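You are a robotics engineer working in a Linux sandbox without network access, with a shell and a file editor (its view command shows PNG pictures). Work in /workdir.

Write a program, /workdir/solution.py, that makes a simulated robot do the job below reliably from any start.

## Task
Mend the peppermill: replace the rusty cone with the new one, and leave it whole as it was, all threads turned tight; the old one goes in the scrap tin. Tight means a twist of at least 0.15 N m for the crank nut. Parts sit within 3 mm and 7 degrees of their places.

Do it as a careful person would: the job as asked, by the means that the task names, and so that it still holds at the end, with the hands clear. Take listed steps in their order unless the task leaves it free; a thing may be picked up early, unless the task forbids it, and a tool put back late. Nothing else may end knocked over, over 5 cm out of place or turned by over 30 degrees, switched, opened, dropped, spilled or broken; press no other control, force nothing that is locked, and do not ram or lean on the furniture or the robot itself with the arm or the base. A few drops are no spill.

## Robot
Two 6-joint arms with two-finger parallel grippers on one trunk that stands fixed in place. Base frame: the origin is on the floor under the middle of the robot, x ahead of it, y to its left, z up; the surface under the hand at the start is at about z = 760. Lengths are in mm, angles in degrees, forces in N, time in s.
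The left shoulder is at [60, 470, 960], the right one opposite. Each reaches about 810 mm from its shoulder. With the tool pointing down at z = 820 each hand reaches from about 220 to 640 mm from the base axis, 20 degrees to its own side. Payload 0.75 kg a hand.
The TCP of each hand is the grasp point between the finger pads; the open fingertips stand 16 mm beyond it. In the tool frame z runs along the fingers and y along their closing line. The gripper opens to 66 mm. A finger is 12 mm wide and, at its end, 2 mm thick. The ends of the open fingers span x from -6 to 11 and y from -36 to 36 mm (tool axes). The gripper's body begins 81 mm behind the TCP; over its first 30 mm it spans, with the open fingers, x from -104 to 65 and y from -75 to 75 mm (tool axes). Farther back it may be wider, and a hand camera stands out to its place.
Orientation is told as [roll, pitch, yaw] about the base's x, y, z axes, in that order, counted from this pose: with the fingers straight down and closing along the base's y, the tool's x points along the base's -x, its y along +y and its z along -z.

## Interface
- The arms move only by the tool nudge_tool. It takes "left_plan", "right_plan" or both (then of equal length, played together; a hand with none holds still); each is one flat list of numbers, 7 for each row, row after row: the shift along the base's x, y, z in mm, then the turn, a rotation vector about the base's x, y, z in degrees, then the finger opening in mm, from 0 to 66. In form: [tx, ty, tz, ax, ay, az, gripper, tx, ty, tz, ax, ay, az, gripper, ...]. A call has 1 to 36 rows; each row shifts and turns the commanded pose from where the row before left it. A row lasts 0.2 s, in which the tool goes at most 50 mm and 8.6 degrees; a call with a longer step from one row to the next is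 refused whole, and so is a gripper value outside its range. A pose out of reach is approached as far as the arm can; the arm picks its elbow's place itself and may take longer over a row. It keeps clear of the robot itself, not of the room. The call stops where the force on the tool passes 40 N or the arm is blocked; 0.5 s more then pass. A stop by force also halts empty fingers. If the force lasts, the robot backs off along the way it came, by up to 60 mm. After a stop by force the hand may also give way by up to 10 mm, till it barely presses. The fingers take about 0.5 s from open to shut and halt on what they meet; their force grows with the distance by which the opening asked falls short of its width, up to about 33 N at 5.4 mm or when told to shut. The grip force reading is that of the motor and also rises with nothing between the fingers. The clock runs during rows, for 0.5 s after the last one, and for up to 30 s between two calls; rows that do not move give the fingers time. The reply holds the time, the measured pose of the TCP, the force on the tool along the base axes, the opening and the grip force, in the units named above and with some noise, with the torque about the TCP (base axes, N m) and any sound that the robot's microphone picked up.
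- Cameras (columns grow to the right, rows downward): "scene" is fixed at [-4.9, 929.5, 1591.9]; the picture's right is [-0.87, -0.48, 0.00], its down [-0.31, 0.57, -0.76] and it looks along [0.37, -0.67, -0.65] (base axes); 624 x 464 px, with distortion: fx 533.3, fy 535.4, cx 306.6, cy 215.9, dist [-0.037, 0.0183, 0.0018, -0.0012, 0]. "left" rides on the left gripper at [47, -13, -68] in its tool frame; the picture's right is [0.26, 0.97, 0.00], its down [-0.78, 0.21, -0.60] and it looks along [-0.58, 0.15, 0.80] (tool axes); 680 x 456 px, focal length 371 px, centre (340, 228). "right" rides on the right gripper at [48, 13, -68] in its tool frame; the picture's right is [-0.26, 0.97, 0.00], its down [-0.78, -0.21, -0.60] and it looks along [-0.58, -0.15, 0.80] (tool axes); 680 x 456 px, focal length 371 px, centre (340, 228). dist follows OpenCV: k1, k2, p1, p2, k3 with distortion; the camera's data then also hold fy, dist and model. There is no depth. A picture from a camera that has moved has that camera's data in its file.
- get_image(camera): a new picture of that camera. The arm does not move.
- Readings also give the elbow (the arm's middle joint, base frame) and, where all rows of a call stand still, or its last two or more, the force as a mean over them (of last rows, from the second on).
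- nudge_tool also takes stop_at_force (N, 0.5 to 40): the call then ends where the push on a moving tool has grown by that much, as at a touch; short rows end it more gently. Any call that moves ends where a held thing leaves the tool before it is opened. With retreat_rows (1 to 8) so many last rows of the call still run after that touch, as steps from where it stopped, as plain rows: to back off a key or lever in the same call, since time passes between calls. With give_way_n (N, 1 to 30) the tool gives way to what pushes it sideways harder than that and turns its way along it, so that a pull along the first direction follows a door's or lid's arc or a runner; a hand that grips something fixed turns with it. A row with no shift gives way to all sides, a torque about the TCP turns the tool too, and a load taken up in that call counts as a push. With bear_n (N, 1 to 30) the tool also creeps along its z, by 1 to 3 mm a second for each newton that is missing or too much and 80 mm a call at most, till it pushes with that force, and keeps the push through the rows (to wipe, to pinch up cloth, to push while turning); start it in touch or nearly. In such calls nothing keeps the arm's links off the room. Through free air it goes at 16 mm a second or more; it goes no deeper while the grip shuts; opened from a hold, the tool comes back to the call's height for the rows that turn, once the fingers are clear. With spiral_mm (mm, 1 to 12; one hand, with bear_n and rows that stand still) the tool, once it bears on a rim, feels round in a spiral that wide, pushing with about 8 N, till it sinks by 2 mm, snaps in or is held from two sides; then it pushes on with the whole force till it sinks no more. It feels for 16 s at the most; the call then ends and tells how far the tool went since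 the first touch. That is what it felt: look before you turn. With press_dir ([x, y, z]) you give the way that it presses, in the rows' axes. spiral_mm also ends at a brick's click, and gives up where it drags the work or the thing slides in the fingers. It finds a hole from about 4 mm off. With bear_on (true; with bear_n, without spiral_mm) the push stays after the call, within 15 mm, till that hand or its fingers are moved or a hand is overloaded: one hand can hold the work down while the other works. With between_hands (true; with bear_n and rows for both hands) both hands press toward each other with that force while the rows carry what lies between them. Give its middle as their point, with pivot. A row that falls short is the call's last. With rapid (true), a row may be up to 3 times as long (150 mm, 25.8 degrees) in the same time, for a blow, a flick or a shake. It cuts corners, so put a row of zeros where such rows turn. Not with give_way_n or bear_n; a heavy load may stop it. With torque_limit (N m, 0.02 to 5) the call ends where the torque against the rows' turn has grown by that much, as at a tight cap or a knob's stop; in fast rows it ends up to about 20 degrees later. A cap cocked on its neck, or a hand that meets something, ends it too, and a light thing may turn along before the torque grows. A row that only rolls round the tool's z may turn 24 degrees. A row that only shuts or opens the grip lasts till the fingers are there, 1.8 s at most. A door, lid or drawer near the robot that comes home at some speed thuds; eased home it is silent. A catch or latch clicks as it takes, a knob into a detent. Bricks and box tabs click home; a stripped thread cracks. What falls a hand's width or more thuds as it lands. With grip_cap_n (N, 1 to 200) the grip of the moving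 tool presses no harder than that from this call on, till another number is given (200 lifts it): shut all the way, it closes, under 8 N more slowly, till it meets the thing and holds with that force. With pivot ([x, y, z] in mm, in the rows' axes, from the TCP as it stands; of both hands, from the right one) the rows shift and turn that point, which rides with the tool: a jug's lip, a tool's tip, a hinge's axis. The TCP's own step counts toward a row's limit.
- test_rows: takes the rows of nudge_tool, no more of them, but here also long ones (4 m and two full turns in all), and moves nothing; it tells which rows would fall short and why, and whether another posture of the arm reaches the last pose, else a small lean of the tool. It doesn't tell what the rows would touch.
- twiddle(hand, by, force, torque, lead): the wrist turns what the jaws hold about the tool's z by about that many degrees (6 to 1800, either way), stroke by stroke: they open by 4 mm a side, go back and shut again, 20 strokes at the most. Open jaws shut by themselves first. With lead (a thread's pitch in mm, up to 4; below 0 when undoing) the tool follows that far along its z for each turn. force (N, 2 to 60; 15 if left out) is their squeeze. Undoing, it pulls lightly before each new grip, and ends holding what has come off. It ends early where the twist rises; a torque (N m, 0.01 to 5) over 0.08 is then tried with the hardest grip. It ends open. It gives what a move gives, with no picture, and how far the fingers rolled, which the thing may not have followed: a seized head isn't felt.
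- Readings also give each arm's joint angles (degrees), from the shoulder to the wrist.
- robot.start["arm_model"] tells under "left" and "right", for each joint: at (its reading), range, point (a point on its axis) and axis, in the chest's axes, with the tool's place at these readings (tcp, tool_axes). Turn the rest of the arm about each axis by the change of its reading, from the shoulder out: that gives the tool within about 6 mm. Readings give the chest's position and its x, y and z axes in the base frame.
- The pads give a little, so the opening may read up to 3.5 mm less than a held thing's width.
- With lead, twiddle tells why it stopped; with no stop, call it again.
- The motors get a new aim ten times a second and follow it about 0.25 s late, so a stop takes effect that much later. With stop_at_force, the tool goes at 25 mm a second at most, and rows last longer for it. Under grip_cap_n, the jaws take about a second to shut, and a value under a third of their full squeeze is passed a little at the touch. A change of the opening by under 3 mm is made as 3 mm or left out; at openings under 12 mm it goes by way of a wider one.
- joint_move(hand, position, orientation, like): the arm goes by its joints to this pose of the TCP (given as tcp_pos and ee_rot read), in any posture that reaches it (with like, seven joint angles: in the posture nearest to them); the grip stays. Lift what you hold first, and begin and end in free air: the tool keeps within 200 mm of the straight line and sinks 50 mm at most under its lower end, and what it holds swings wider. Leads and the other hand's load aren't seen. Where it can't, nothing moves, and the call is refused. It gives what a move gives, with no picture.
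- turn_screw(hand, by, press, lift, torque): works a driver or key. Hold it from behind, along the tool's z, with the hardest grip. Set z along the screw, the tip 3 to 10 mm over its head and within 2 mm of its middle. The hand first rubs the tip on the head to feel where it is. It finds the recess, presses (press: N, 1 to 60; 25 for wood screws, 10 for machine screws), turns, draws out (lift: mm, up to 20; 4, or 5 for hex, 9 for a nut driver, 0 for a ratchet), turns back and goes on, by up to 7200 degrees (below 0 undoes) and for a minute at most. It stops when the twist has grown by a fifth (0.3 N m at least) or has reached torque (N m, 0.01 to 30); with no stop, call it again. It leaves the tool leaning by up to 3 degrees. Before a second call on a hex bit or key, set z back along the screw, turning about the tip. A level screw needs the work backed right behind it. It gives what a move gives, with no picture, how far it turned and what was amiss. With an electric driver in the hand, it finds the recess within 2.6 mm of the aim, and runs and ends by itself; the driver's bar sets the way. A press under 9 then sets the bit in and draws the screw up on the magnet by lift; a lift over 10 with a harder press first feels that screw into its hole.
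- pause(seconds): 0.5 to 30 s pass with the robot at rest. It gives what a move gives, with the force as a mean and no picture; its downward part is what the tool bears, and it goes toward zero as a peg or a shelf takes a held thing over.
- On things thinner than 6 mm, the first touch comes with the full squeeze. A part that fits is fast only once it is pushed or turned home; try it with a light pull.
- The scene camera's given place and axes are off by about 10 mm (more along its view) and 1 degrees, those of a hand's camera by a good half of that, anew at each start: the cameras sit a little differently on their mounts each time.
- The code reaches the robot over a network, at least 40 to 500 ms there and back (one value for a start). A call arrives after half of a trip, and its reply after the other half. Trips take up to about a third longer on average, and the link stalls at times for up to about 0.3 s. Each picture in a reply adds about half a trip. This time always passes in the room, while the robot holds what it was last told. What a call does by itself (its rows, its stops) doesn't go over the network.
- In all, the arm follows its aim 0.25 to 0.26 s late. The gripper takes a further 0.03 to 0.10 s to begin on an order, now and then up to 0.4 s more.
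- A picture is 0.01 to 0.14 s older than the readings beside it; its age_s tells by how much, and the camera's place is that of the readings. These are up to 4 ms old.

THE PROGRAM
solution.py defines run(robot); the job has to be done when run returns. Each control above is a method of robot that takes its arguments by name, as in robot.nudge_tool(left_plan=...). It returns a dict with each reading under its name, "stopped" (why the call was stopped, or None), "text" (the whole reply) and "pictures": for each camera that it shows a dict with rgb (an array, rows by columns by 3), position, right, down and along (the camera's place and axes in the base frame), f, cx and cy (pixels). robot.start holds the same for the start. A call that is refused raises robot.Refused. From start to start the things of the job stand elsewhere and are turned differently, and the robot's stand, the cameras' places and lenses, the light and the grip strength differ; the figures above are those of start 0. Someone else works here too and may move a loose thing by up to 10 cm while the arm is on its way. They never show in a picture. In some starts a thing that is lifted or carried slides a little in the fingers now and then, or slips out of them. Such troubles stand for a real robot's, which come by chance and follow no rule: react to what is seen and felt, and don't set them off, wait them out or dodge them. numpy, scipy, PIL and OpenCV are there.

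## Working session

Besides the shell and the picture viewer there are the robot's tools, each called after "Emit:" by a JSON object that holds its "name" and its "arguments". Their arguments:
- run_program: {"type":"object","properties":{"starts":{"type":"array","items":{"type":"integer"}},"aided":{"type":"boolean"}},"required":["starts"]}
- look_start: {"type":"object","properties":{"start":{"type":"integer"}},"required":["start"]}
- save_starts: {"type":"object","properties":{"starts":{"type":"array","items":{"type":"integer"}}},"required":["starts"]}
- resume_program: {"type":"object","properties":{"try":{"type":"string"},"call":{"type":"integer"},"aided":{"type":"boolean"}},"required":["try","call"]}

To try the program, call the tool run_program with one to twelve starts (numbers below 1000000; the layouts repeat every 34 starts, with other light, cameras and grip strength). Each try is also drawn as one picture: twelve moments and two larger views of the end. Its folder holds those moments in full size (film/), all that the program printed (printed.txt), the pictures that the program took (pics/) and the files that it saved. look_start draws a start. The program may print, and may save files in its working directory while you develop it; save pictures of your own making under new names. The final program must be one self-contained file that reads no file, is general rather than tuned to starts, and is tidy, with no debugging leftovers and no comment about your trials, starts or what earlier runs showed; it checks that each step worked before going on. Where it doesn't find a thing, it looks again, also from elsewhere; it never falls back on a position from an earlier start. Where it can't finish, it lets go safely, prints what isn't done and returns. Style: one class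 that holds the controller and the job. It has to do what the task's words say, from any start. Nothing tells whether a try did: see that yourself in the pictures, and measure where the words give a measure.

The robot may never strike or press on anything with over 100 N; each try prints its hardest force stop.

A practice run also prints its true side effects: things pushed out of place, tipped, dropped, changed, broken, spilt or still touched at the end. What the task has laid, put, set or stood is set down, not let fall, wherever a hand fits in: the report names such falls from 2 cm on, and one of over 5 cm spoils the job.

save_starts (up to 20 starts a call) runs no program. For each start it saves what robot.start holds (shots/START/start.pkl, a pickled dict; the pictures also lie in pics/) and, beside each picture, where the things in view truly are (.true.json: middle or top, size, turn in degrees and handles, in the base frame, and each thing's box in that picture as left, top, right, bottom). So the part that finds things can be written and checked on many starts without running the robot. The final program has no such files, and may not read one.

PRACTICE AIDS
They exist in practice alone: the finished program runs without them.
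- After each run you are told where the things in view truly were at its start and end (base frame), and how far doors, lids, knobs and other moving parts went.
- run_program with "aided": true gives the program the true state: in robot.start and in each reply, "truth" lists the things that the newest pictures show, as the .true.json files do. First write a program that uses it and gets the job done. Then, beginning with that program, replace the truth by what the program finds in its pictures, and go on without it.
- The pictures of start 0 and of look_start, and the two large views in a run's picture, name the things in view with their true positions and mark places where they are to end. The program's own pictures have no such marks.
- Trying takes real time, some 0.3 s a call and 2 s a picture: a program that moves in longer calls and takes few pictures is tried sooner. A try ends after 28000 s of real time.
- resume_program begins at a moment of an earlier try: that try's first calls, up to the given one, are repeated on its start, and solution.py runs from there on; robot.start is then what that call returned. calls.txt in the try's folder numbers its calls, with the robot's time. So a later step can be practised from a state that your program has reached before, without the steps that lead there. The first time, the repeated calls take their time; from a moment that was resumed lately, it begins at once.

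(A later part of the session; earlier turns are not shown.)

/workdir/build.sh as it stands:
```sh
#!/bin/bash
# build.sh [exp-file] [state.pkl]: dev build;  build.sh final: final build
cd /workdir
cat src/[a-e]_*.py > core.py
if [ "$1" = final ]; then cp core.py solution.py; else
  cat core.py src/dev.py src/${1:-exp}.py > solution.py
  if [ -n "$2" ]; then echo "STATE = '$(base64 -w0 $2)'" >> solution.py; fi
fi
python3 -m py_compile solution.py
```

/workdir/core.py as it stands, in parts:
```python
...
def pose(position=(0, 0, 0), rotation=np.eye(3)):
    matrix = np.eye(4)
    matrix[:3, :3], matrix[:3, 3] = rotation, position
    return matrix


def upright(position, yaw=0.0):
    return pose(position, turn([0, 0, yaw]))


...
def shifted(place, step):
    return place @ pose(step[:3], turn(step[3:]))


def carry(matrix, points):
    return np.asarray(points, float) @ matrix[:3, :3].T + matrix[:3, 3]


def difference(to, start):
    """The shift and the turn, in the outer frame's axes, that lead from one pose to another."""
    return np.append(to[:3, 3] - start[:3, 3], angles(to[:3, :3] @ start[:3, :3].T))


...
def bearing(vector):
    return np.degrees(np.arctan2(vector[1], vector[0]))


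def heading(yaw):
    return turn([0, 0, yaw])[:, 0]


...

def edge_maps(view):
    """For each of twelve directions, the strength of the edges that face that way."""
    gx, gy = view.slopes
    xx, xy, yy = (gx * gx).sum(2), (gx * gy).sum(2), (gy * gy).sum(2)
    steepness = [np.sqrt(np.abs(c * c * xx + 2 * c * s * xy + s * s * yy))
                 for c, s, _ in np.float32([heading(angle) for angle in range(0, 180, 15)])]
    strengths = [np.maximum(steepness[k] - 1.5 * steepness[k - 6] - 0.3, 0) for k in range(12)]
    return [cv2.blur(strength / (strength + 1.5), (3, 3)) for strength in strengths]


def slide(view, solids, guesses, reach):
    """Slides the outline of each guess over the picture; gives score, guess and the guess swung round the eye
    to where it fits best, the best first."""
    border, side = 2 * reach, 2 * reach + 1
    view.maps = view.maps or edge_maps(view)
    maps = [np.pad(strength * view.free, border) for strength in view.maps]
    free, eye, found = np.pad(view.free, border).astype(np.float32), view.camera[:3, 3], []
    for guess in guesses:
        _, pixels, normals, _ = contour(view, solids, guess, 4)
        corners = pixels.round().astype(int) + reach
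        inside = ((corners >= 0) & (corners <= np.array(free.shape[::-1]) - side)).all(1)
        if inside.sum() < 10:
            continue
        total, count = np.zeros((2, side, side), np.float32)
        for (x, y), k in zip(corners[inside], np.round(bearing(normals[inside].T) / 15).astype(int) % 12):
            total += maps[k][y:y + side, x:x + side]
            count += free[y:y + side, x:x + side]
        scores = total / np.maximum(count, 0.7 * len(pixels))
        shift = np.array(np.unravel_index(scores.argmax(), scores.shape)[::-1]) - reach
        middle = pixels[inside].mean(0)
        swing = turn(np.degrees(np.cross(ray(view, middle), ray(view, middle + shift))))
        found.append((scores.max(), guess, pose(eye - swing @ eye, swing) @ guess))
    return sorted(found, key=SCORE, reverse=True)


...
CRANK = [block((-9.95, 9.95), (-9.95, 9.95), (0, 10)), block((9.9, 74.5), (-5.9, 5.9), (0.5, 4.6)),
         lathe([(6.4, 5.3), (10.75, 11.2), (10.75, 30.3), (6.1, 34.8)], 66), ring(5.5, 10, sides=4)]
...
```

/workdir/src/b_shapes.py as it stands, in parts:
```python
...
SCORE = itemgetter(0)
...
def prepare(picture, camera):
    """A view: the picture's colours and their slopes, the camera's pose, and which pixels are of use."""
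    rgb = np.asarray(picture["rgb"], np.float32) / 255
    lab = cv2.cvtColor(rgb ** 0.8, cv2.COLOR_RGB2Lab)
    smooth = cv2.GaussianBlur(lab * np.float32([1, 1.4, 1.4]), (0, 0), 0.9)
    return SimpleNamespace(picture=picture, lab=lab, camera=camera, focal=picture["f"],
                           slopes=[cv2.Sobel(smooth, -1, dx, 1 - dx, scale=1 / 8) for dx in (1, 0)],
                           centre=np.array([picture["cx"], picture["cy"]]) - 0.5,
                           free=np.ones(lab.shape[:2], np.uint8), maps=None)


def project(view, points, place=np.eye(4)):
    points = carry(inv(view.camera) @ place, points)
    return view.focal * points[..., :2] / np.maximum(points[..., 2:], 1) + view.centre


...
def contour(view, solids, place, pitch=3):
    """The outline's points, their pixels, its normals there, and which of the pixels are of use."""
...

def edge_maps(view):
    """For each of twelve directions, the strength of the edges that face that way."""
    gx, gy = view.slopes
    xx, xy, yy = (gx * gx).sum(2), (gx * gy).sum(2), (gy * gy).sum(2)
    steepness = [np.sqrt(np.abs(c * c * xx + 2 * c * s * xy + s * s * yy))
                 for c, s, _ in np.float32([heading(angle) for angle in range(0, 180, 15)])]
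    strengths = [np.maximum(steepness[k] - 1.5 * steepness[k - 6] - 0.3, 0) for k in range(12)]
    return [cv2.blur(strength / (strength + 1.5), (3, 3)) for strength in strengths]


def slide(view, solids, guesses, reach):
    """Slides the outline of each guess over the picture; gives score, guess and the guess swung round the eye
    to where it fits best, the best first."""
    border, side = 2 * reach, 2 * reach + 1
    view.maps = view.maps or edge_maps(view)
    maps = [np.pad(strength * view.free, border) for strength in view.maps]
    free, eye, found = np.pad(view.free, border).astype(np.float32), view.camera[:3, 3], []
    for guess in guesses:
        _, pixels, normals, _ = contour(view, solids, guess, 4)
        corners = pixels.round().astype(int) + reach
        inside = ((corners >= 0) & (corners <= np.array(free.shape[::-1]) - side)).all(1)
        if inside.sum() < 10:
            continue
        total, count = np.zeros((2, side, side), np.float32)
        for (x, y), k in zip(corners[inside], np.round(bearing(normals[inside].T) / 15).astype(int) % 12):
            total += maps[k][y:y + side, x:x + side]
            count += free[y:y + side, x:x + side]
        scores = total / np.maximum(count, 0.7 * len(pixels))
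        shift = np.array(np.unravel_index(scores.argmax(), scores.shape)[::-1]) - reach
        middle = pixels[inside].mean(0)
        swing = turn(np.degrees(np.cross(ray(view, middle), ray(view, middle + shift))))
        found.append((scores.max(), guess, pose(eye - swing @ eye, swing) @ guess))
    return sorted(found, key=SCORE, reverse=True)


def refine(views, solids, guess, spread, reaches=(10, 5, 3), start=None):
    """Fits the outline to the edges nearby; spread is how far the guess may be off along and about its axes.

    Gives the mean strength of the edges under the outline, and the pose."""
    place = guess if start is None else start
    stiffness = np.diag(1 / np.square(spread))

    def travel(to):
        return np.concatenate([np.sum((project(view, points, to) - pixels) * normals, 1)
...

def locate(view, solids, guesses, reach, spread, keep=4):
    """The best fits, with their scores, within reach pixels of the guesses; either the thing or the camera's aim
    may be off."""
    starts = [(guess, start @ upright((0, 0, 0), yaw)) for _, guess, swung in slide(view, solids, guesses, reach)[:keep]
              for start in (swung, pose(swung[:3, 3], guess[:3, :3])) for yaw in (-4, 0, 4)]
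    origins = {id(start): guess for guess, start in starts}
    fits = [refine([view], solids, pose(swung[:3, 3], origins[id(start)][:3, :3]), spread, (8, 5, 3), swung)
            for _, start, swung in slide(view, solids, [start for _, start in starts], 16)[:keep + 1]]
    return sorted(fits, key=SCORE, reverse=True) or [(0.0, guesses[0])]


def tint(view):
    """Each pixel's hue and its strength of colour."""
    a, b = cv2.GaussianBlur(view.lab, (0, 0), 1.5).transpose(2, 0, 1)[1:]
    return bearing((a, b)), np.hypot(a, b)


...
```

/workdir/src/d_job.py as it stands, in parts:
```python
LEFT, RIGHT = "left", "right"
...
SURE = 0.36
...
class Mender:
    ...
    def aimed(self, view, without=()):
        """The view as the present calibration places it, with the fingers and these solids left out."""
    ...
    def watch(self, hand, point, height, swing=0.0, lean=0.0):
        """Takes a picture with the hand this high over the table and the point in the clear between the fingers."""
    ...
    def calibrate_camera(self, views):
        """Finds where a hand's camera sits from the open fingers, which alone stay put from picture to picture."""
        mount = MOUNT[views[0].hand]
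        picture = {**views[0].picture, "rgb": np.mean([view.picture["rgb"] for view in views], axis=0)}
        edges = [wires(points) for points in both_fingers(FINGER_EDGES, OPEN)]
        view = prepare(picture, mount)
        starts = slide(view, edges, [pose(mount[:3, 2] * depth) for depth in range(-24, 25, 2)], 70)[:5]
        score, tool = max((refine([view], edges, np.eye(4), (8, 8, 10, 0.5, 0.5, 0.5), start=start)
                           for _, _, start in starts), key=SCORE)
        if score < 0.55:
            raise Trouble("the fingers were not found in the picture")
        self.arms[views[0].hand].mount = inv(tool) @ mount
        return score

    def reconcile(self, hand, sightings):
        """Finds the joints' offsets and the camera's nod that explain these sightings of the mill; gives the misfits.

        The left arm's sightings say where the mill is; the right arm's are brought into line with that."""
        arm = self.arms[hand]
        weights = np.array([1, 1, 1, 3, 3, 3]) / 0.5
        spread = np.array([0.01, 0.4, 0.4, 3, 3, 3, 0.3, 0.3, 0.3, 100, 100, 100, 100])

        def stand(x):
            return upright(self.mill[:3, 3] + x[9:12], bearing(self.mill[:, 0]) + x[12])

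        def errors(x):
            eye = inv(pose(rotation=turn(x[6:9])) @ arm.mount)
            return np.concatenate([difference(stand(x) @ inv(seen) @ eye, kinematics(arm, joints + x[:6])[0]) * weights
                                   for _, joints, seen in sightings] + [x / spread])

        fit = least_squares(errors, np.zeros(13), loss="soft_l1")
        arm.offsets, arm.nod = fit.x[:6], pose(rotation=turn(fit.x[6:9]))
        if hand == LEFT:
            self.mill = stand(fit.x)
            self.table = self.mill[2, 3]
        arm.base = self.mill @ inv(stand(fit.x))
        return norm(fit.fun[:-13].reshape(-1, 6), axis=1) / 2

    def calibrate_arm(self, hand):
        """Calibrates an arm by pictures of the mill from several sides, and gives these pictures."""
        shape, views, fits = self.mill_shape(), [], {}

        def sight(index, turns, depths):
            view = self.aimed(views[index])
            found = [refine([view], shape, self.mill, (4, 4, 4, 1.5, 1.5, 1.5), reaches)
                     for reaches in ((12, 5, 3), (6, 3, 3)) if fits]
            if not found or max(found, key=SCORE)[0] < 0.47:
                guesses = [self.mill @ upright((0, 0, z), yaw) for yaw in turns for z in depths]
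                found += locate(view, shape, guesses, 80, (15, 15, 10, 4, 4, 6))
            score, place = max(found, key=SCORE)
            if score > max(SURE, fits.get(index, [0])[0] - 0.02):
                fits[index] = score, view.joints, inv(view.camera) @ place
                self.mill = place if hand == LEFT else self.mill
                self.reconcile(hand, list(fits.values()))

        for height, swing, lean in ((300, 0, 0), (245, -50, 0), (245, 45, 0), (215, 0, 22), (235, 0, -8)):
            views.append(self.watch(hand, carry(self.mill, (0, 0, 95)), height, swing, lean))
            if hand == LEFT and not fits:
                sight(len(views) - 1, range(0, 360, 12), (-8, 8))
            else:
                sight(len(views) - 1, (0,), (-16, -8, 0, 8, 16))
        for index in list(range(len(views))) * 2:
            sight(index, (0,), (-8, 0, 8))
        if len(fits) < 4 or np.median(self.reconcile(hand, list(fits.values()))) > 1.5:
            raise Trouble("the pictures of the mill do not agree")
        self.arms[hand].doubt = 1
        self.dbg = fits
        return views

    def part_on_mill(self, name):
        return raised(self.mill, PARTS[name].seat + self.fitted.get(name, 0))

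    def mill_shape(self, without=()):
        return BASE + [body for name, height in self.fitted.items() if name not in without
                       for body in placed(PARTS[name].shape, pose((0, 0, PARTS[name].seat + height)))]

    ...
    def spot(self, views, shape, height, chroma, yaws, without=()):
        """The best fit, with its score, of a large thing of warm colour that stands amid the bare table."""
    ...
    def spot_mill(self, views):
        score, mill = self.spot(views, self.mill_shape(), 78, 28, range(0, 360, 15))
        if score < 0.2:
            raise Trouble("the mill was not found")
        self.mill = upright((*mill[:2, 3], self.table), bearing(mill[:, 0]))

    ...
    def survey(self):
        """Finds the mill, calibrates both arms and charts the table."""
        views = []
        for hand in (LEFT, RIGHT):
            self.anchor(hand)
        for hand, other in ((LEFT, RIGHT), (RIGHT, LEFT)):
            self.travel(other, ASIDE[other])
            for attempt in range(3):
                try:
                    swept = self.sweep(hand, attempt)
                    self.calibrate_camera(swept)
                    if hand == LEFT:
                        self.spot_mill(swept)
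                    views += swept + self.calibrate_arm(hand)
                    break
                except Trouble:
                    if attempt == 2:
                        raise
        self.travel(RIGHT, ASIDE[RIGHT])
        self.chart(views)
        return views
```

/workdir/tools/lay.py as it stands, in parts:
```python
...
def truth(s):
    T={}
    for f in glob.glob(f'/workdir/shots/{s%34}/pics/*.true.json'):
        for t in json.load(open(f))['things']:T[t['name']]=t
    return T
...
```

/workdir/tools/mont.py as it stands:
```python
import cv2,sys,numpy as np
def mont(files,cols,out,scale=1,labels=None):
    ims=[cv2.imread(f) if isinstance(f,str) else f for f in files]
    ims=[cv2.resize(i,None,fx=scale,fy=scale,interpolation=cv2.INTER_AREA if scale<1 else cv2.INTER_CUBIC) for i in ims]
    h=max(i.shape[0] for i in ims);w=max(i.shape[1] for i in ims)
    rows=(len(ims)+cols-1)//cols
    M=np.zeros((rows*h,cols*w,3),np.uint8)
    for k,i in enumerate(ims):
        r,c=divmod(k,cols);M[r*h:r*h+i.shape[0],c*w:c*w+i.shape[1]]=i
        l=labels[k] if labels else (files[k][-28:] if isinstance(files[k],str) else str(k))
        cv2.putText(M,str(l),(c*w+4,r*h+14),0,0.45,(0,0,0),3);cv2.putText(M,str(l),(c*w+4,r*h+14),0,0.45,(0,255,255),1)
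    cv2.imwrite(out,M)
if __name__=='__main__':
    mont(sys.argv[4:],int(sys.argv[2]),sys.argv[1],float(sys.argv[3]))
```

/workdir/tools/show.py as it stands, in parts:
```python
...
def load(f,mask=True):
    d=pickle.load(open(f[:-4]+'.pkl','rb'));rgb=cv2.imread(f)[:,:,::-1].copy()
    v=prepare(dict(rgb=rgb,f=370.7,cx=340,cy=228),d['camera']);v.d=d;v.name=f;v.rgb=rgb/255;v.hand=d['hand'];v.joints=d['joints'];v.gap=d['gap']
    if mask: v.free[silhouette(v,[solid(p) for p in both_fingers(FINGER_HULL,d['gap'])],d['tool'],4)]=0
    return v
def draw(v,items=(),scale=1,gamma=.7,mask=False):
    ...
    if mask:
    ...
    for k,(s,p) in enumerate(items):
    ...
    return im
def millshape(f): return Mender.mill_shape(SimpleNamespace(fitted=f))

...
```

```bash
cd /workdir; python3 - <<'E'
s=open('src/b_shapes.py').read()
i=s.index("def edge_maps(");j=s.index("def slide(")
s=s[:i]+'''def edge_maps(view, width=1):
    """For each of twelve directions, the strength of the edges that face that way, widened to so many pixels."""
    if not view.maps:
        gx, gy = view.slopes
        xx, xy, yy = (gx * gx).sum(2), (gx * gy).sum(2), (gy * gy).sum(2)
        steepness = [np.sqrt(np.abs(c * c * xx + 2 * c * s * xy + s * s * yy))
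                     for c, s, _ in np.float32([heading(angle) for angle in range(0, 180, 15)])]
        strengths = [np.maximum(steepness[k] - 1.5 * steepness[k - 6] - 0.3, 0) for k in range(12)]
        view.maps[1] = np.array([cv2.blur(strength / (strength + 1.5), (3, 3)) for strength in strengths])
    if width not in view.maps:
        view.maps[width] = np.array([cv2.blur(cv2.dilate(strength, np.ones((width, width))), (width, width))
                                     for strength in view.maps[1]])
    return view.maps[width]


def directions(normals):
    return np.round(bearing(normals.T) / 15).astype(int) % 12


'''+s[j:]
s=s.replace('''    view.maps = view.maps or edge_maps(view)
    maps = [np.pad(strength * view.free, border) for strength in view.maps]
''','''    maps = [np.pad(strength * view.free, border) for strength in edge_maps(view)]
''')
s=s.replace("np.round(bearing(normals[inside].T) / 15).astype(int) % 12","directions(normals[inside])")
s=s.replace("maps=None","maps={}")
s=s.replace("def refine(",'''def shake(view, solids, start, spread):
    """Tries a crowd of poses round the start, then ever closer round the best of them."""
    points, _, normals, usable = contour(view, solids, start, 5)
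    points, normals = points[usable], normals[usable]
    if len(points) < 8:
        return start
    middle, best, random = points.mean(0), np.zeros((1, 6)), np.random.default_rng(0)
    for width, share in ((7, 1), (5, 0.5), (3, 0.25), (1, 0.12)):
        steps = best[random.integers(len(best), size=1000)] + random.normal(size=(1000, 6)) * spread * share
        moved = points + steps[:, None, :3] + np.cross(np.radians(steps[:, None, 3:]), points - middle)
        pixels = project(view, moved, start).round().astype(int).clip(0, np.array(view.free.shape[::-1]) - 1)
        x, y = pixels[..., 0], pixels[..., 1]
        best = steps[np.argsort(-(edge_maps(view, width)[directions(normals), y, x] * view.free[y, x]).sum(1))[:15]]
    return shifted(start @ pose(middle), best[0]) @ pose(-middle)


def refine(''')
i=s.index("def locate(");j=s.index("def tint(")
s=s[:i]+'''def locate(view, solids, guesses, reach, spread, keep=3):
    """The best fits, with their scores, within reach pixels of the guesses, the best first."""
    fits = []
    for _, guess, swung in slide(view, solids, guesses, reach)[:keep]:
        start = shake(view, solids, swung, np.minimum(spread, (3, 3, 7, 8, 8, 8)))
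        fits.append(refine([view], solids, pose(start[:3, 3], guess[:3, :3]), spread, (6, 3, 3), start))
    return sorted(fits, key=SCORE, reverse=True) or [(0.0, guesses[0])]


'''+s[j:]
open('src/b_shapes.py','w').write(s)
s=open('src/d_job.py').read()
i=s.index("        def sight(index");j=s.index("        if len(fits) < 4")
s=s[:i]+'''        def sight(index, turns=(0,), depths=(-12, 0, 12)):
            view = self.aimed(views[index])
            guesses = [self.mill @ upright((0, 0, z), yaw) for yaw in turns for z in depths]
            score, place = locate(view, shape, guesses, 80, (15, 15, 10, 4, 4, 5), 4 if len(turns) > 1 else 2)[0]
            if score > max(SURE, fits.get(index, [0])[0]):
                fits[index] = score, view.joints, inv(view.camera) @ place
                self.mill = place if hand == LEFT else self.mill
                self.reconcile(hand, list(fits.values()))

        for height, swing, lean in ((300, 0, 0), (245, -50, 0), (245, 45, 0), (215, 0, 22), (235, 0, -8)):
            views.append(self.watch(hand, carry(self.mill, (0, 0, 95)), height, swing, lean))
            sight(len(views) - 1, range(0, 360, 15) if hand == LEFT and not fits else (0,))
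        for index in range(len(views)):
            sight(index, (0, 90, 180, 270) if hand == LEFT and index == 0 else (0,), (0,))
'''+s[j:]
open('src/d_job.py','w').write(s)
E
./build.sh; cat > /tmp/z.py <<'E'
import sys,time; sys.path.insert(0,'/workdir/tools')
from show import *
from lay import truth
for s in map(int,sys.argv[1:]):
    g=sorted(glob.glob(f'runs/013_start{s}/v*.png'))
    for k in (0,9,18):
        if k+9>len(g) or (s,k)==(11,9):continue
        m=Mender(SimpleNamespace(start=pickle.load(open(f'shots/{s}/start.pkl','rb'))));V=[load(f) for f in g[k:k+9]];t=time.time()
        try:
            m.calibrate_camera(V[:4]);m.spot_mill(V[:4]);t1=time.time();it=iter(V[4:]);m.watch=lambda *a:next(it);m.calibrate_arm('left')
            print(s,k,'%.0fs %.0fs'%(t1-t,time.time()-t1),np.array([m.dbg[i][0] if i in m.dbg else 0 for i in range(5)]),m.reconcile('left',list(m.dbg.values())),m.arms['left'].offsets,m.mill[:3,3]-truth(s)['brass hopper']['centre']+[0,0,108],'%.1f'%(bearing(m.mill[:,0])-truth(s)['brass hopper']['yaw']))
        except Trouble as e: print(s,k,e,m.mill is not None and m.mill[:3,3])
E
export OMP_NUM_THREADS=1 OPENBLAS_NUM_THREADS=1; python3 /tmp/z.py 2 5 > /tmp/o1 & python3 /tmp/z.py 9 11; wait; cat /tmp/o1
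```

```text
9 0 2s 8s [0.47 0.56 0.48 0.5  0.57] [0.81 1.29 0.61 1.67 0.42] [-0.    0.21 -0.49  2.96  0.47 -4.86] [-5.28 -8.23 -0.12] -0.4
9 9 2s 8s [0.49 0.55 0.49 0.5  0.56] [0.75 1.56 0.67 1.52 0.47] [ 0.    0.23 -0.44  3.01  0.41 -4.79] [-5.43 -8.41 -0.51] -0.3
9 18 3s 8s [0.49 0.55 0.5  0.52 0.56] [0.81 1.49 0.7  1.46 0.39] [ 0.    0.3  -0.33  2.96  0.22 -4.83] [-5.3  -8.48 -1.55] -0.4
11 0 2s 8s [0.54 0.48 0.   0.54 0.55] [291.54   0.52   1.55   1.32] [ 0.    0.24 -0.27 -6.04 -0.9  -0.45] [14.54 16.38  1.42] -88.5
11 18 the pictures of the mill do not agree [444.81 142.43 762.33]
2 0 2s 9s [0.53 0.56 0.54 0.49 0.54] [0.81 0.54 0.98 0.99 0.4 ] [ 0.    0.44  0.04 -1.95 -0.06 -2.78] [ 3.82  3.8  -1.8 ] 0.4
2 9 2s 8s [0.54 0.55 0.54 0.49 0.56] [0.86 0.83 0.82 0.98 0.45] [ 0.    0.41  0.06 -1.95 -0.05 -2.76] [ 3.76  4.12 -1.49] 0.4
5 0 1s 8s [0.53 0.52 0.53 0.46 0.54] [0.84 1.01 1.03 0.75 0.82] [ 0.    0.58 -0.1   1.46  2.91 -2.03] [-12.64  -5.29  -2.26] -0.5
5 9 2s 7s [0.53 0.58 0.48 0.49 0.59] [0.99 0.59 0.5  1.05 0.68] [ 0.    0.5  -0.16  1.46  3.13 -1.89] [-12.85  -5.04  -1.21] -0.3
5 18 2s 9s [0.54 0.49 0.52 0.45 0.49] [1.06 1.48 0.74 0.64 0.65] [-0.    0.48  0.15  1.49  2.74 -2.03] [-12.92  -5.27  -2.7 ] -0.4
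```

```bash
cd /workdir; python3 - <<'E'
s=open('src/d_job.py').read()
s=s.replace("shape, views, fits = self.mill_shape(), [], {}","shape, views, fits = self.mill_shape(without=[\"crank\"]), [], {}")
s=s.replace("(15, 15, 10, 4, 4, 5), 4 if len(turns) > 1 else 2)[0]","(15, 15, 10, 4, 4, 5), 2 + len(turns) // 3)[0]")
s=s.replace("range(0, 360, 15) if hand == LEFT and not fits else (0,))","range(-45, 45, 10) if hand == LEFT and not fits else (0,))")
s=s.replace("sight(index, (0, 90, 180, 270) if hand == LEFT and index == 0 else (0,), (0,))","sight(index, depths=(0,))")
s=s.replace('''    def part_on_mill(self''','''    def face_crank(self, views):
        """Turns the mill's frame by the quarter turns that bring its x along the crank."""
        views, turns = [self.aimed(view) for view in views], [upright((0, 0, 0), yaw) for yaw in (0, 90, 180, 270)]
        scores = [refine(views, CRANK, self.part_on_mill("crank") @ quarter, (1, 1, 1, 1, 1, 4))[0] for quarter in turns]
        self.mill = self.mill @ turns[np.argmax(scores)]
        return scores

    def part_on_mill(self''')
s=s.replace('''score, mill = self.spot(views, self.mill_shape(), 78, 28, range(0, 360, 15))''','''score, mill = self.spot(views, self.mill_shape(without=["crank"]), 78, 28, range(0, 90, 10))''')
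s=s.replace('''                    views += swept + self.calibrate_arm(hand)
                    break
                except Trouble:
                    if attempt == 2:
                        raise
''','''                    views += swept + self.calibrate_arm(hand)
                    break
                except Trouble:
                    if attempt == 2:
                        raise
            self.face_crank(views)
''')
open('src/d_job.py','w').write(s)
E
./build.sh; sed -i "s/m.calibrate_arm('left')$/q=np.array(m.face_crank(m.calibrate_arm('left')));print(q,end=' ')/" /tmp/z.py
export OMP_NUM_THREADS=1 OPENBLAS_NUM_THREADS=1; python3 /tmp/z.py 2 5 > /tmp/o1 & python3 /tmp/z.py 9 11; wait; cat /tmp/o1
```

```text
[0.07 0.08 0.29 0.09] 9 0 1s 6s [0.47 0.59 0.46 0.48 0.56] [0.81 1.29 0.83 1.77 0.35] [-0.    0.22 -0.43  3.03  0.39 -4.98] [-5.68 -8.63 -0.48] 179.4
[0.06 0.09 0.26 0.08] 9 9 1s 7s [0.48 0.57 0.46 0.48 0.55] [0.57 2.13 0.72 1.84 0.38] [ 0.    0.23 -0.36  3.14  0.24 -4.95] [-5.86 -9.12 -0.92] 179.4
[0.07 0.09 0.27 0.08] 9 18 2s 6s [0.49 0.57 0.48 0.49 0.56] [0.77 1.56 1.1  1.53 0.5 ] [ 0.    0.3  -0.28  3.03  0.14 -4.94] [-5.6  -8.83 -1.79] 179.5
[0.09 0.09 0.11 0.35] 11 0 1s 7s [0.55 0.5  0.   0.54 0.63] [1.   0.73 1.45 0.48] [ 0.    0.32 -0.52 -6.05 -0.78  0.14] [16.13 16.28  1.99] 92.0
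11 18 the pictures of the mill do not agree [444.6  142.42 763.24]
[0.08 0.09 0.08 0.34] 2 0 1s 6s [0.53 0.55 0.51 0.46 0.52] [0.68 0.67 1.04 0.87 0.3 ] [ 0.    0.43  0.09 -1.95 -0.08 -2.8 ] [ 3.74  3.77 -1.97] 90.3
[0.08 0.09 0.08 0.31] 2 9 1s 6s [0.54 0.56 0.51 0.46 0.55] [0.92 0.84 0.96 0.89 0.56] [ 0.    0.38  0.09 -1.97 -0.05 -2.74] [ 3.73  4.19 -1.56] 90.4
[0.09 0.07 0.07 0.31] 5 0 1s 6s [0.53 0.51 0.51 0.44 0.56] [0.85 1.16 1.04 0.65 0.96] [ 0.    0.57 -0.03  1.47  2.84 -2.04] [-12.76  -5.42  -2.59] 89.5
[0.09 0.09 0.09 0.32] 5 9 1s 6s [0.55 0.59 0.46 0.47 0.64] [0.83 0.7  0.54 0.96 0.65] [ 0.    0.49 -0.11  1.47  3.09 -1.95] [-13.    -5.09  -1.44] 89.6
[0.09 0.07 0.07 0.31] 5 18 1s 6s [0.55 0.49 0.5  0.43 0.48] [0.84 2.06 0.74 0.97 0.67] [ 0.    0.43  0.38  1.53  2.53 -2.06] [-13.22  -5.37  -3.55] 89.5
```

```bash
cd /workdir; cat > /tmp/y.py <<'E'
import sys,time; sys.path.insert(0,'/workdir/tools')
from show import *
import core
ims=[]
for s,k in ((11,0),(11,18)):
        g=sorted(glob.glob(f'runs/013_start{s}/v*.png'))
        m=Mender(SimpleNamespace(start=pickle.load(open(f'shots/{s}/start.pkl','rb'))));V=[load(f) for f in g[k:k+9]];t=time.time()
        m.calibrate_camera(V[:4]);m.spot_mill(V[:4]);it=iter(V[4:]);m.watch=lambda *a:next(it)
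        L=core.locate
        def loc(v,sh,gs,*a):
            r=L(v,sh,gs,*a);print(v.name[-8:],np.array([x[0] for x in r]),difference(r[0][1],m.mill),m.arms['left'].offsets)
            if r[0][0]<.36 and len(ims)<3:ims.append(draw(v,[(sh,m.mill),(sh,r[0][1])]))
            return r
        core.locate=loc
        try:m.calibrate_arm('left')
        except Trouble as e: print(e)
        core.locate=L
mont(ims,3,'v/a.png',.7)
E
rm -f v/a.png; python3 /tmp/y.py
```

```text
v013.png [0.55 0.55 0.54 0.54 0.54] [-4.48 -4.43 -1.2  -3.35  5.12  1.9 ] [0. 0. 0. 0. 0. 0.]
v015.png [0.5 0.5] [-43.69 -31.08  -4.49  -0.22  -0.1   -0.24] [ 0.   -0.02 -0.02 -6.   -0.97  0.05]
v017.png [0.28 0.16] [-46.88 -31.75  -4.24  -0.99   3.16  -0.47] [ 0.   -0.11 -0.08 -6.15 -0.83 -0.06]
v019.png [0.54 0.54] [-43.58 -32.63  -5.89  -0.37  -0.31  -0.56] [ 0.   -0.11 -0.08 -6.15 -0.83 -0.06]
v021.png [0.63 0.63] [-44.85 -30.5   -4.18   0.09   0.22  -0.66] [ 0.    0.25 -0.45 -5.95 -0.71 -0.06]
v013.png [0.54] [-46.39 -29.53  -3.35   0.1    0.09  -0.79] [ 0.    0.32 -0.52 -6.05 -0.77  0.13]
v015.png [0.5] [-45.82 -30.41  -4.24  -0.06  -0.07  -0.6 ] [ 0.    0.32 -0.52 -6.05 -0.77  0.13]
v017.png [0.16] [-46.76 -34.91  -7.69  -8.09   7.64   0.89] [ 0.    0.32 -0.52 -6.05 -0.78  0.13]
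v019.png [0.54] [-45.78 -31.03  -3.85  -0.36  -0.2   -0.74] [ 0.    0.32 -0.52 -6.05 -0.78  0.13]
v021.png [0.57] [-46.4  -30.17  -3.84   0.06   0.09  -0.9 ] [ 0.    0.32 -0.52 -6.05 -0.78  0.14]
v049.png [0.53 0.53 0.53 0.53 0.53] [-3.5  -3.74  2.86 -3.76  4.83  1.58] [0. 0. 0. 0. 0. 0.]
v051.png [0.53 0.53] [-41.89 -34.19  -0.42  -0.16  -0.13  -0.38] [ 0.   -0.02 -0.02 -6.02 -0.99 -0.04]
v053.png [0.16 0.14] [-46.36 -37.08  -5.36  -5.52  10.21   1.1 ] [ 0.   -0.21 -0.04 -6.14 -0.75 -0.15]
v055.png [0.55 0.55] [-41.54 -35.89  -2.49  -0.42  -0.32  -0.59] [ 0.   -0.21 -0.04 -6.14 -0.75 -0.15]
v057.png [0.31 0.27] [-54.08 -38.     0.68  -5.09  10.25  -0.82] [ 0.    0.17 -0.63 -5.94 -0.45 -0.14]
v049.png [0.53] [-42.85 -33.71  -1.33   0.16   0.21  -0.6 ] [ 0.    0.17 -0.63 -5.94 -0.45 -0.14]
v051.png [0.53] [-42.12 -34.63  -2.05  -0.03  -0.06  -0.47] [ 0.    0.17 -0.63 -5.94 -0.45 -0.14]
v053.png [0.18] [-46.2  -37.31  -1.82  -4.09   3.5   -1.76] [ 0.    0.17 -0.63 -5.94 -0.44 -0.14]
v055.png [0.55] [-42.19 -35.25  -2.07  -0.32  -0.14  -0.55] [ 0.    0.17 -0.63 -5.94 -0.44 -0.14]
v057.png [0.26] [-51.76 -42.15  -0.12  -6.11   8.84  -1.08] [ 0.    0.17 -0.63 -5.93 -0.44 -0.15]
the pictures of the mill do not agree
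```

```bash
cd /workdir; python3 - <<'E'
s=open('src/d_job.py').read()
s=s.replace('''            self.table = self.mill[2, 3]
        arm.base = self.mill @ inv(stand(fit.x))
''','''            self.table = self.mill[2, 3]
        else:
            arm.base = self.mill @ inv(stand(fit.x))
''')
open('src/d_job.py','w').write(s)
E
./build.sh; python3 /tmp/y.py | cut -c1-80 | tail -10
```

```text
v049.png [0.53 0.53 0.53 0.53 0.53] [-3.5  -3.74  2.86 -3.76  4.83  1.58] [0. 0.
v051.png [0.53 0.53] [ 0.05 -0.86 -0.84 -0.15 -0.13  0.13] [ 0.   -0.02 -0.02 -6
v053.png [0.64 0.63] [ 0.12  1.26  0.45  0.12  0.05 -0.05] [ 0.   -0.21 -0.04 -6
v055.png [0.55 0.55] [-0.53 -1.36 -0.63 -0.5  -0.3  -0.24] [-0.   -0.11 -0.05 -6
v057.png [0.65 0.64] [ 0.28  0.04  0.11 -0.03 -0.01 -0.  ] [ 0.    0.26 -0.69 -6
v049.png [0.53] [-0.17 -0.19  0.66  0.03  0.09 -0.  ] [ 0.    0.29 -0.72 -6.09 -
v051.png [0.53] [ 0.23 -0.52 -0.61  0.01 -0.09  0.12] [ 0.    0.29 -0.73 -6.09 -
v053.png [0.64] [-0.54  0.58  0.39  0.06  0.14  0.01] [ 0.    0.29 -0.73 -6.09 -
v055.png [0.55] [ 0.22 -1.72  0.4  -0.48 -0.2  -0.18] [ 0.    0.29 -0.73 -6.09 -
v057.png [0.65] [ 0.19  0.03  0.03 -0.01 -0.01 -0.  ] [ 0.    0.29 -0.73 -6.09 -Traceback (most recent call last):
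  File "/tmp/y.py", line 18, in <module>
    mont(ims,3,'v/a.png',.7)
    ~~~~^^^^^^^^^^^^^^^^^^^^
  File "/workdir/tools/mont.py", line 5, in mont
    h=max(i.shape[0] for i in ims);w=max(i.shape[1] for i in ims)
ValueError: max() iterable argument is empty
```

Emit:
{"name": "run_program", "arguments": {"starts": [2,5,11,14], "aided": true}}

```text
start 2: the simulator could not run this start; take another

start 5: the simulator could not run this start; take another

start 11: the simulator could not run this start; take another

start 14: the simulator could not run this start; take another
```

```bash
cd /workdir; for d in $(ls -d runs/* | tail -4); do echo "== $d"; grep -v '^reconcile' $d/log.txt | cut -c1-220; grep '^reconcile' $d/log.txt | awk 'NF>=7' | tail -1; done
```

```text
== runs/014_start11
calibrate_camera 0.2s 0.8559773510758357
spot 1.1s ('0.54', array([406.1, 117.3, 754.1]))
calibrate_camera 0.2s 0.8338570691510913
spot 1.1s ('0.62', array([ 506.1, -122.6,  757.9]))
spot 1.1s ('0.70', array([501.8, 384.8, 754.3]))
== saved 39 survey
left [-0.   0.4 -0.2 -6.  -1.2  0.1] [0. 0. 0. 0. 0. 0.] [ 0.   0.   0.  -0.   0.1 -0. ]
right [-0.  -0.1  0.   2.4 -0.8 -3.2] [24.4  6.2  0.9  0.   0.   0.3] [ 0.   0.   0.  -0.2  0.2 -0. ]
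mill [446.9 141.4 759.9] -68.05789664836826
     truth brass hopper [430 126 868] y-70 t0; scrap tin [ 484 -143  772] y-109 t0; spares board [490 364 771] y-67 t0; new cone [466 423 784] y-118 t27;
reconcile 0.3s [0.7 2.2 0.9 0.8 0.6]
== runs/014_start14
calibrate_camera 0.2s 0.8287478255157992
spot 1.3s ('0.50', array([426.9, 139.4, 756.5]))
calibrate_camera 0.2s 0.7771481018132618
calibrate_camera 0.1s 0.8008742998057532
reconcile 0.4s [1.5 3.6 2.3 0.7 0.6]
== runs/014_start2
calibrate_camera 0.3s 0.8735658030737792
spot 1.1s ('0.49', array([468.3,  80.8, 760.6]))
calibrate_camera 0.3s 0.8561231332971383
spot 1.0s ('0.60', array([ 519.4, -222.1,  751.9]))
reconcile 0.3s [0.9 4.5 1.5 1.3 0.9]
== runs/014_start5
calibrate_camera 0.3s 0.8296886577150737
spot 0.7s ('0.51', array([404.8,  60.2, 763.7]))
calibrate_camera 0.2s 0.81998936752635
calibrate_camera 0.1s 0.8247175334500175
reconcile 0.3s [1.4 1.6 1.6 1.6 1.3]
```

```bash
cd /workdir; free -m; cat /sys/fs/cgroup/memory.max /sys/fs/cgroup/memory.peak /sys/fs/cgroup/memory.events 2>/dev/null; df -h /workdir /tmp | cat; du -sh runs; ls runs/014_start11 | head -8; cat runs/014_start*/printed.txt 2>/dev/null | tail -5; ps aux --sort=-rss | head -5 | cut -c1-200
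```

```text
               total        used        free      shared  buff/cache   available
Mem:            3984         316        3640          13         245        3667
Swap:              0           0           0
Filesystem      Size  Used Avail Use% Mounted on
/dev/vda        252G  2.0G   80G   3% /
/dev/vda        252G  2.0G   80G   3% /
508M	runs
calls.pkl
log.txt
pics
printed.txt
solution.py
state_39.pkl
v005.pkl
v005.png
USER       PID %CPU %MEM    VSZ   RSS TTY      STAT START   TIME COMMAND
root         1  0.4  0.3  65456 13180 ?        S<Ll 01:54   0:33 /process_api --firecracker-init --addr 0.0.0.0:2024 --max-ws-buffer-size 32768 --block-local-connections --log-vsock-port 5002 --contro
agent     3669  0.0  0.1   7112  4236 ?        R    04:06   0:00 ps aux --sort=-rss
agent      446  0.0  0.0   5976  3464 ?        Ss   01:54   0:00 bash /dev/fd/3
```

```bash
cd /workdir; python3 - <<'E'
s=open('src/b_shapes.py').read()
i=s.index("def edge_maps(");j=s.index("def directions(")
s=s[:i]+'''def edge_maps(view):
    """For each of twelve directions, the strength of the edges that face that way."""
    gx, gy = view.slopes
    xx, xy, yy = (gx * gx).sum(2), (gx * gy).sum(2), (gy * gy).sum(2)
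    steepness = [np.sqrt(np.abs(c * c * xx + 2 * c * s * xy + s * s * yy))
                 for c, s, _ in np.float32([heading(angle) for angle in range(0, 180, 15)])]
    strengths = [np.maximum(steepness[k] - 1.5 * steepness[k - 6] - 0.3, 0) for k in range(12)]
    return np.array([255 * cv2.blur(strength / (strength + 1.5), (3, 3)) * view.free for strength in strengths], np.uint8)


def widened(maps, width):
    return np.array([cv2.blur(cv2.dilate(strength, np.ones((width, width))), (width, width)) for strength in maps])


'''+s[j:]
s=s.replace("def slide(view, solids,","def slide(view, maps, solids,")
s=s.replace("maps = [np.pad(strength * view.free, border) for strength in edge_maps(view)]","maps = [np.pad(strength, border) for strength in maps]")
s=s.replace(", maps={}","")
s=s.replace("def shake(view, solids,","def shake(view, ladder, solids,")
s=s.replace("for width, share in ((7, 1), (5, 0.5), (3, 0.25), (1, 0.12)):","for maps, share in zip(ladder, (1, 0.5, 0.25, 0.12)):")
s=s.replace('''        x, y = pixels[..., 0], pixels[..., 1]
        best = steps[np.argsort(-(edge_maps(view, width)[directions(normals), y, x] * view.free[y, x]).sum(1))[:15]]
''','''        best = steps[np.argsort(-maps[directions(normals), pixels[..., 1], pixels[..., 0]].mean(1))[:15]]
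''')
s=s.replace('''    fits = []
    for _, guess, swung in slide(view, solids, guesses, reach)[:keep]:
        start = shake(view, solids,''','''    maps, fits = edge_maps(view), []
    ladder = [widened(maps, width) for width in (7, 5, 3, 1)]
    for _, guess, swung in slide(view, maps, solids, guesses, reach)[:keep]:
        start = shake(view, ladder, solids,''')
open('src/b_shapes.py','w').write(s)
s=open('src/d_job.py').read()
s=s.replace("starts = slide(view, edges, [pose(mount[:3, 2] * depth) for depth in range(-24, 25, 2)], 70)[:5]","guesses = [pose(mount[:3, 2] * depth) for depth in range(-24, 25, 2)]")
s=s.replace("for _, _, start in starts), key=SCORE)","for _, _, start in slide(view, edge_maps(view), edges, guesses, 70)[:5]), key=SCORE)")
open('src/d_job.py','w').write(s)
E
./build.sh; cat > /tmp/y.py <<'E'
import sys,time; sys.path.insert(0,'/workdir/tools')
from show import *
import core,resource
g=sorted(glob.glob('runs/014_start14/v*.png'));print(len(g))
ims=[draw(load(f),[(millshape(dict.fromkeys(["old cone", "hopper", "lid", "crank", "nut"], 0.0)),load(f).d['mill'])]) for f in g[9:17]]
mont(ims,4,'v/a.png',.55)
E
rm -f v/a.png; python3 /tmp/y.py; cat runs/014_start14/log.txt
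```

```text
20
calibrate_camera 0.2s 0.8287478255157992
spot 1.3s ('0.50', array([426.9, 139.4, 756.5]))
reconcile 0.1s [0.]
reconcile 0.1s [0.3 0.3]
reconcile 0.2s [0.5 0.4 0.4]
reconcile 0.3s [1.  0.4 0.4 1. ]
reconcile 0.2s [0.9 0.6 0.3 1.2 0.8]
reconcile 0.2s [0.8 0.6 0.3 1.2 0.8]
reconcile 0.2s [0.8 0.6 0.3 1.2 0.8]
reconcile 0.3s [0.8 0.6 0.3 1.2 0.8]
reconcile 0.2s [0.8 0.6 0.3 1.2 0.8]
calibrate_camera 0.2s 0.7771481018132618
reconcile 0.1s [0.]
reconcile 0.1s [2.3 2.2]
reconcile 0.2s [1.8 3.5 2.3]
reconcile 0.2s [1.3 3.8 2.4 0.4]
reconcile 0.4s [1.6 3.6 2.2 0.7 0.6]
reconcile 0.4s [1.5 3.6 2.3 0.7 0.6]
reconcile 0.4s [1.5 3.6 2.3 0.7 0.6]
reconcile 0.4s [1.5 3.6 2.3 0.7 0.6]
reconcile 0.4s [1.5 3.6 2.3 0.7 0.6]
calibrate_camera 0.1s 0.8008742998057532
```

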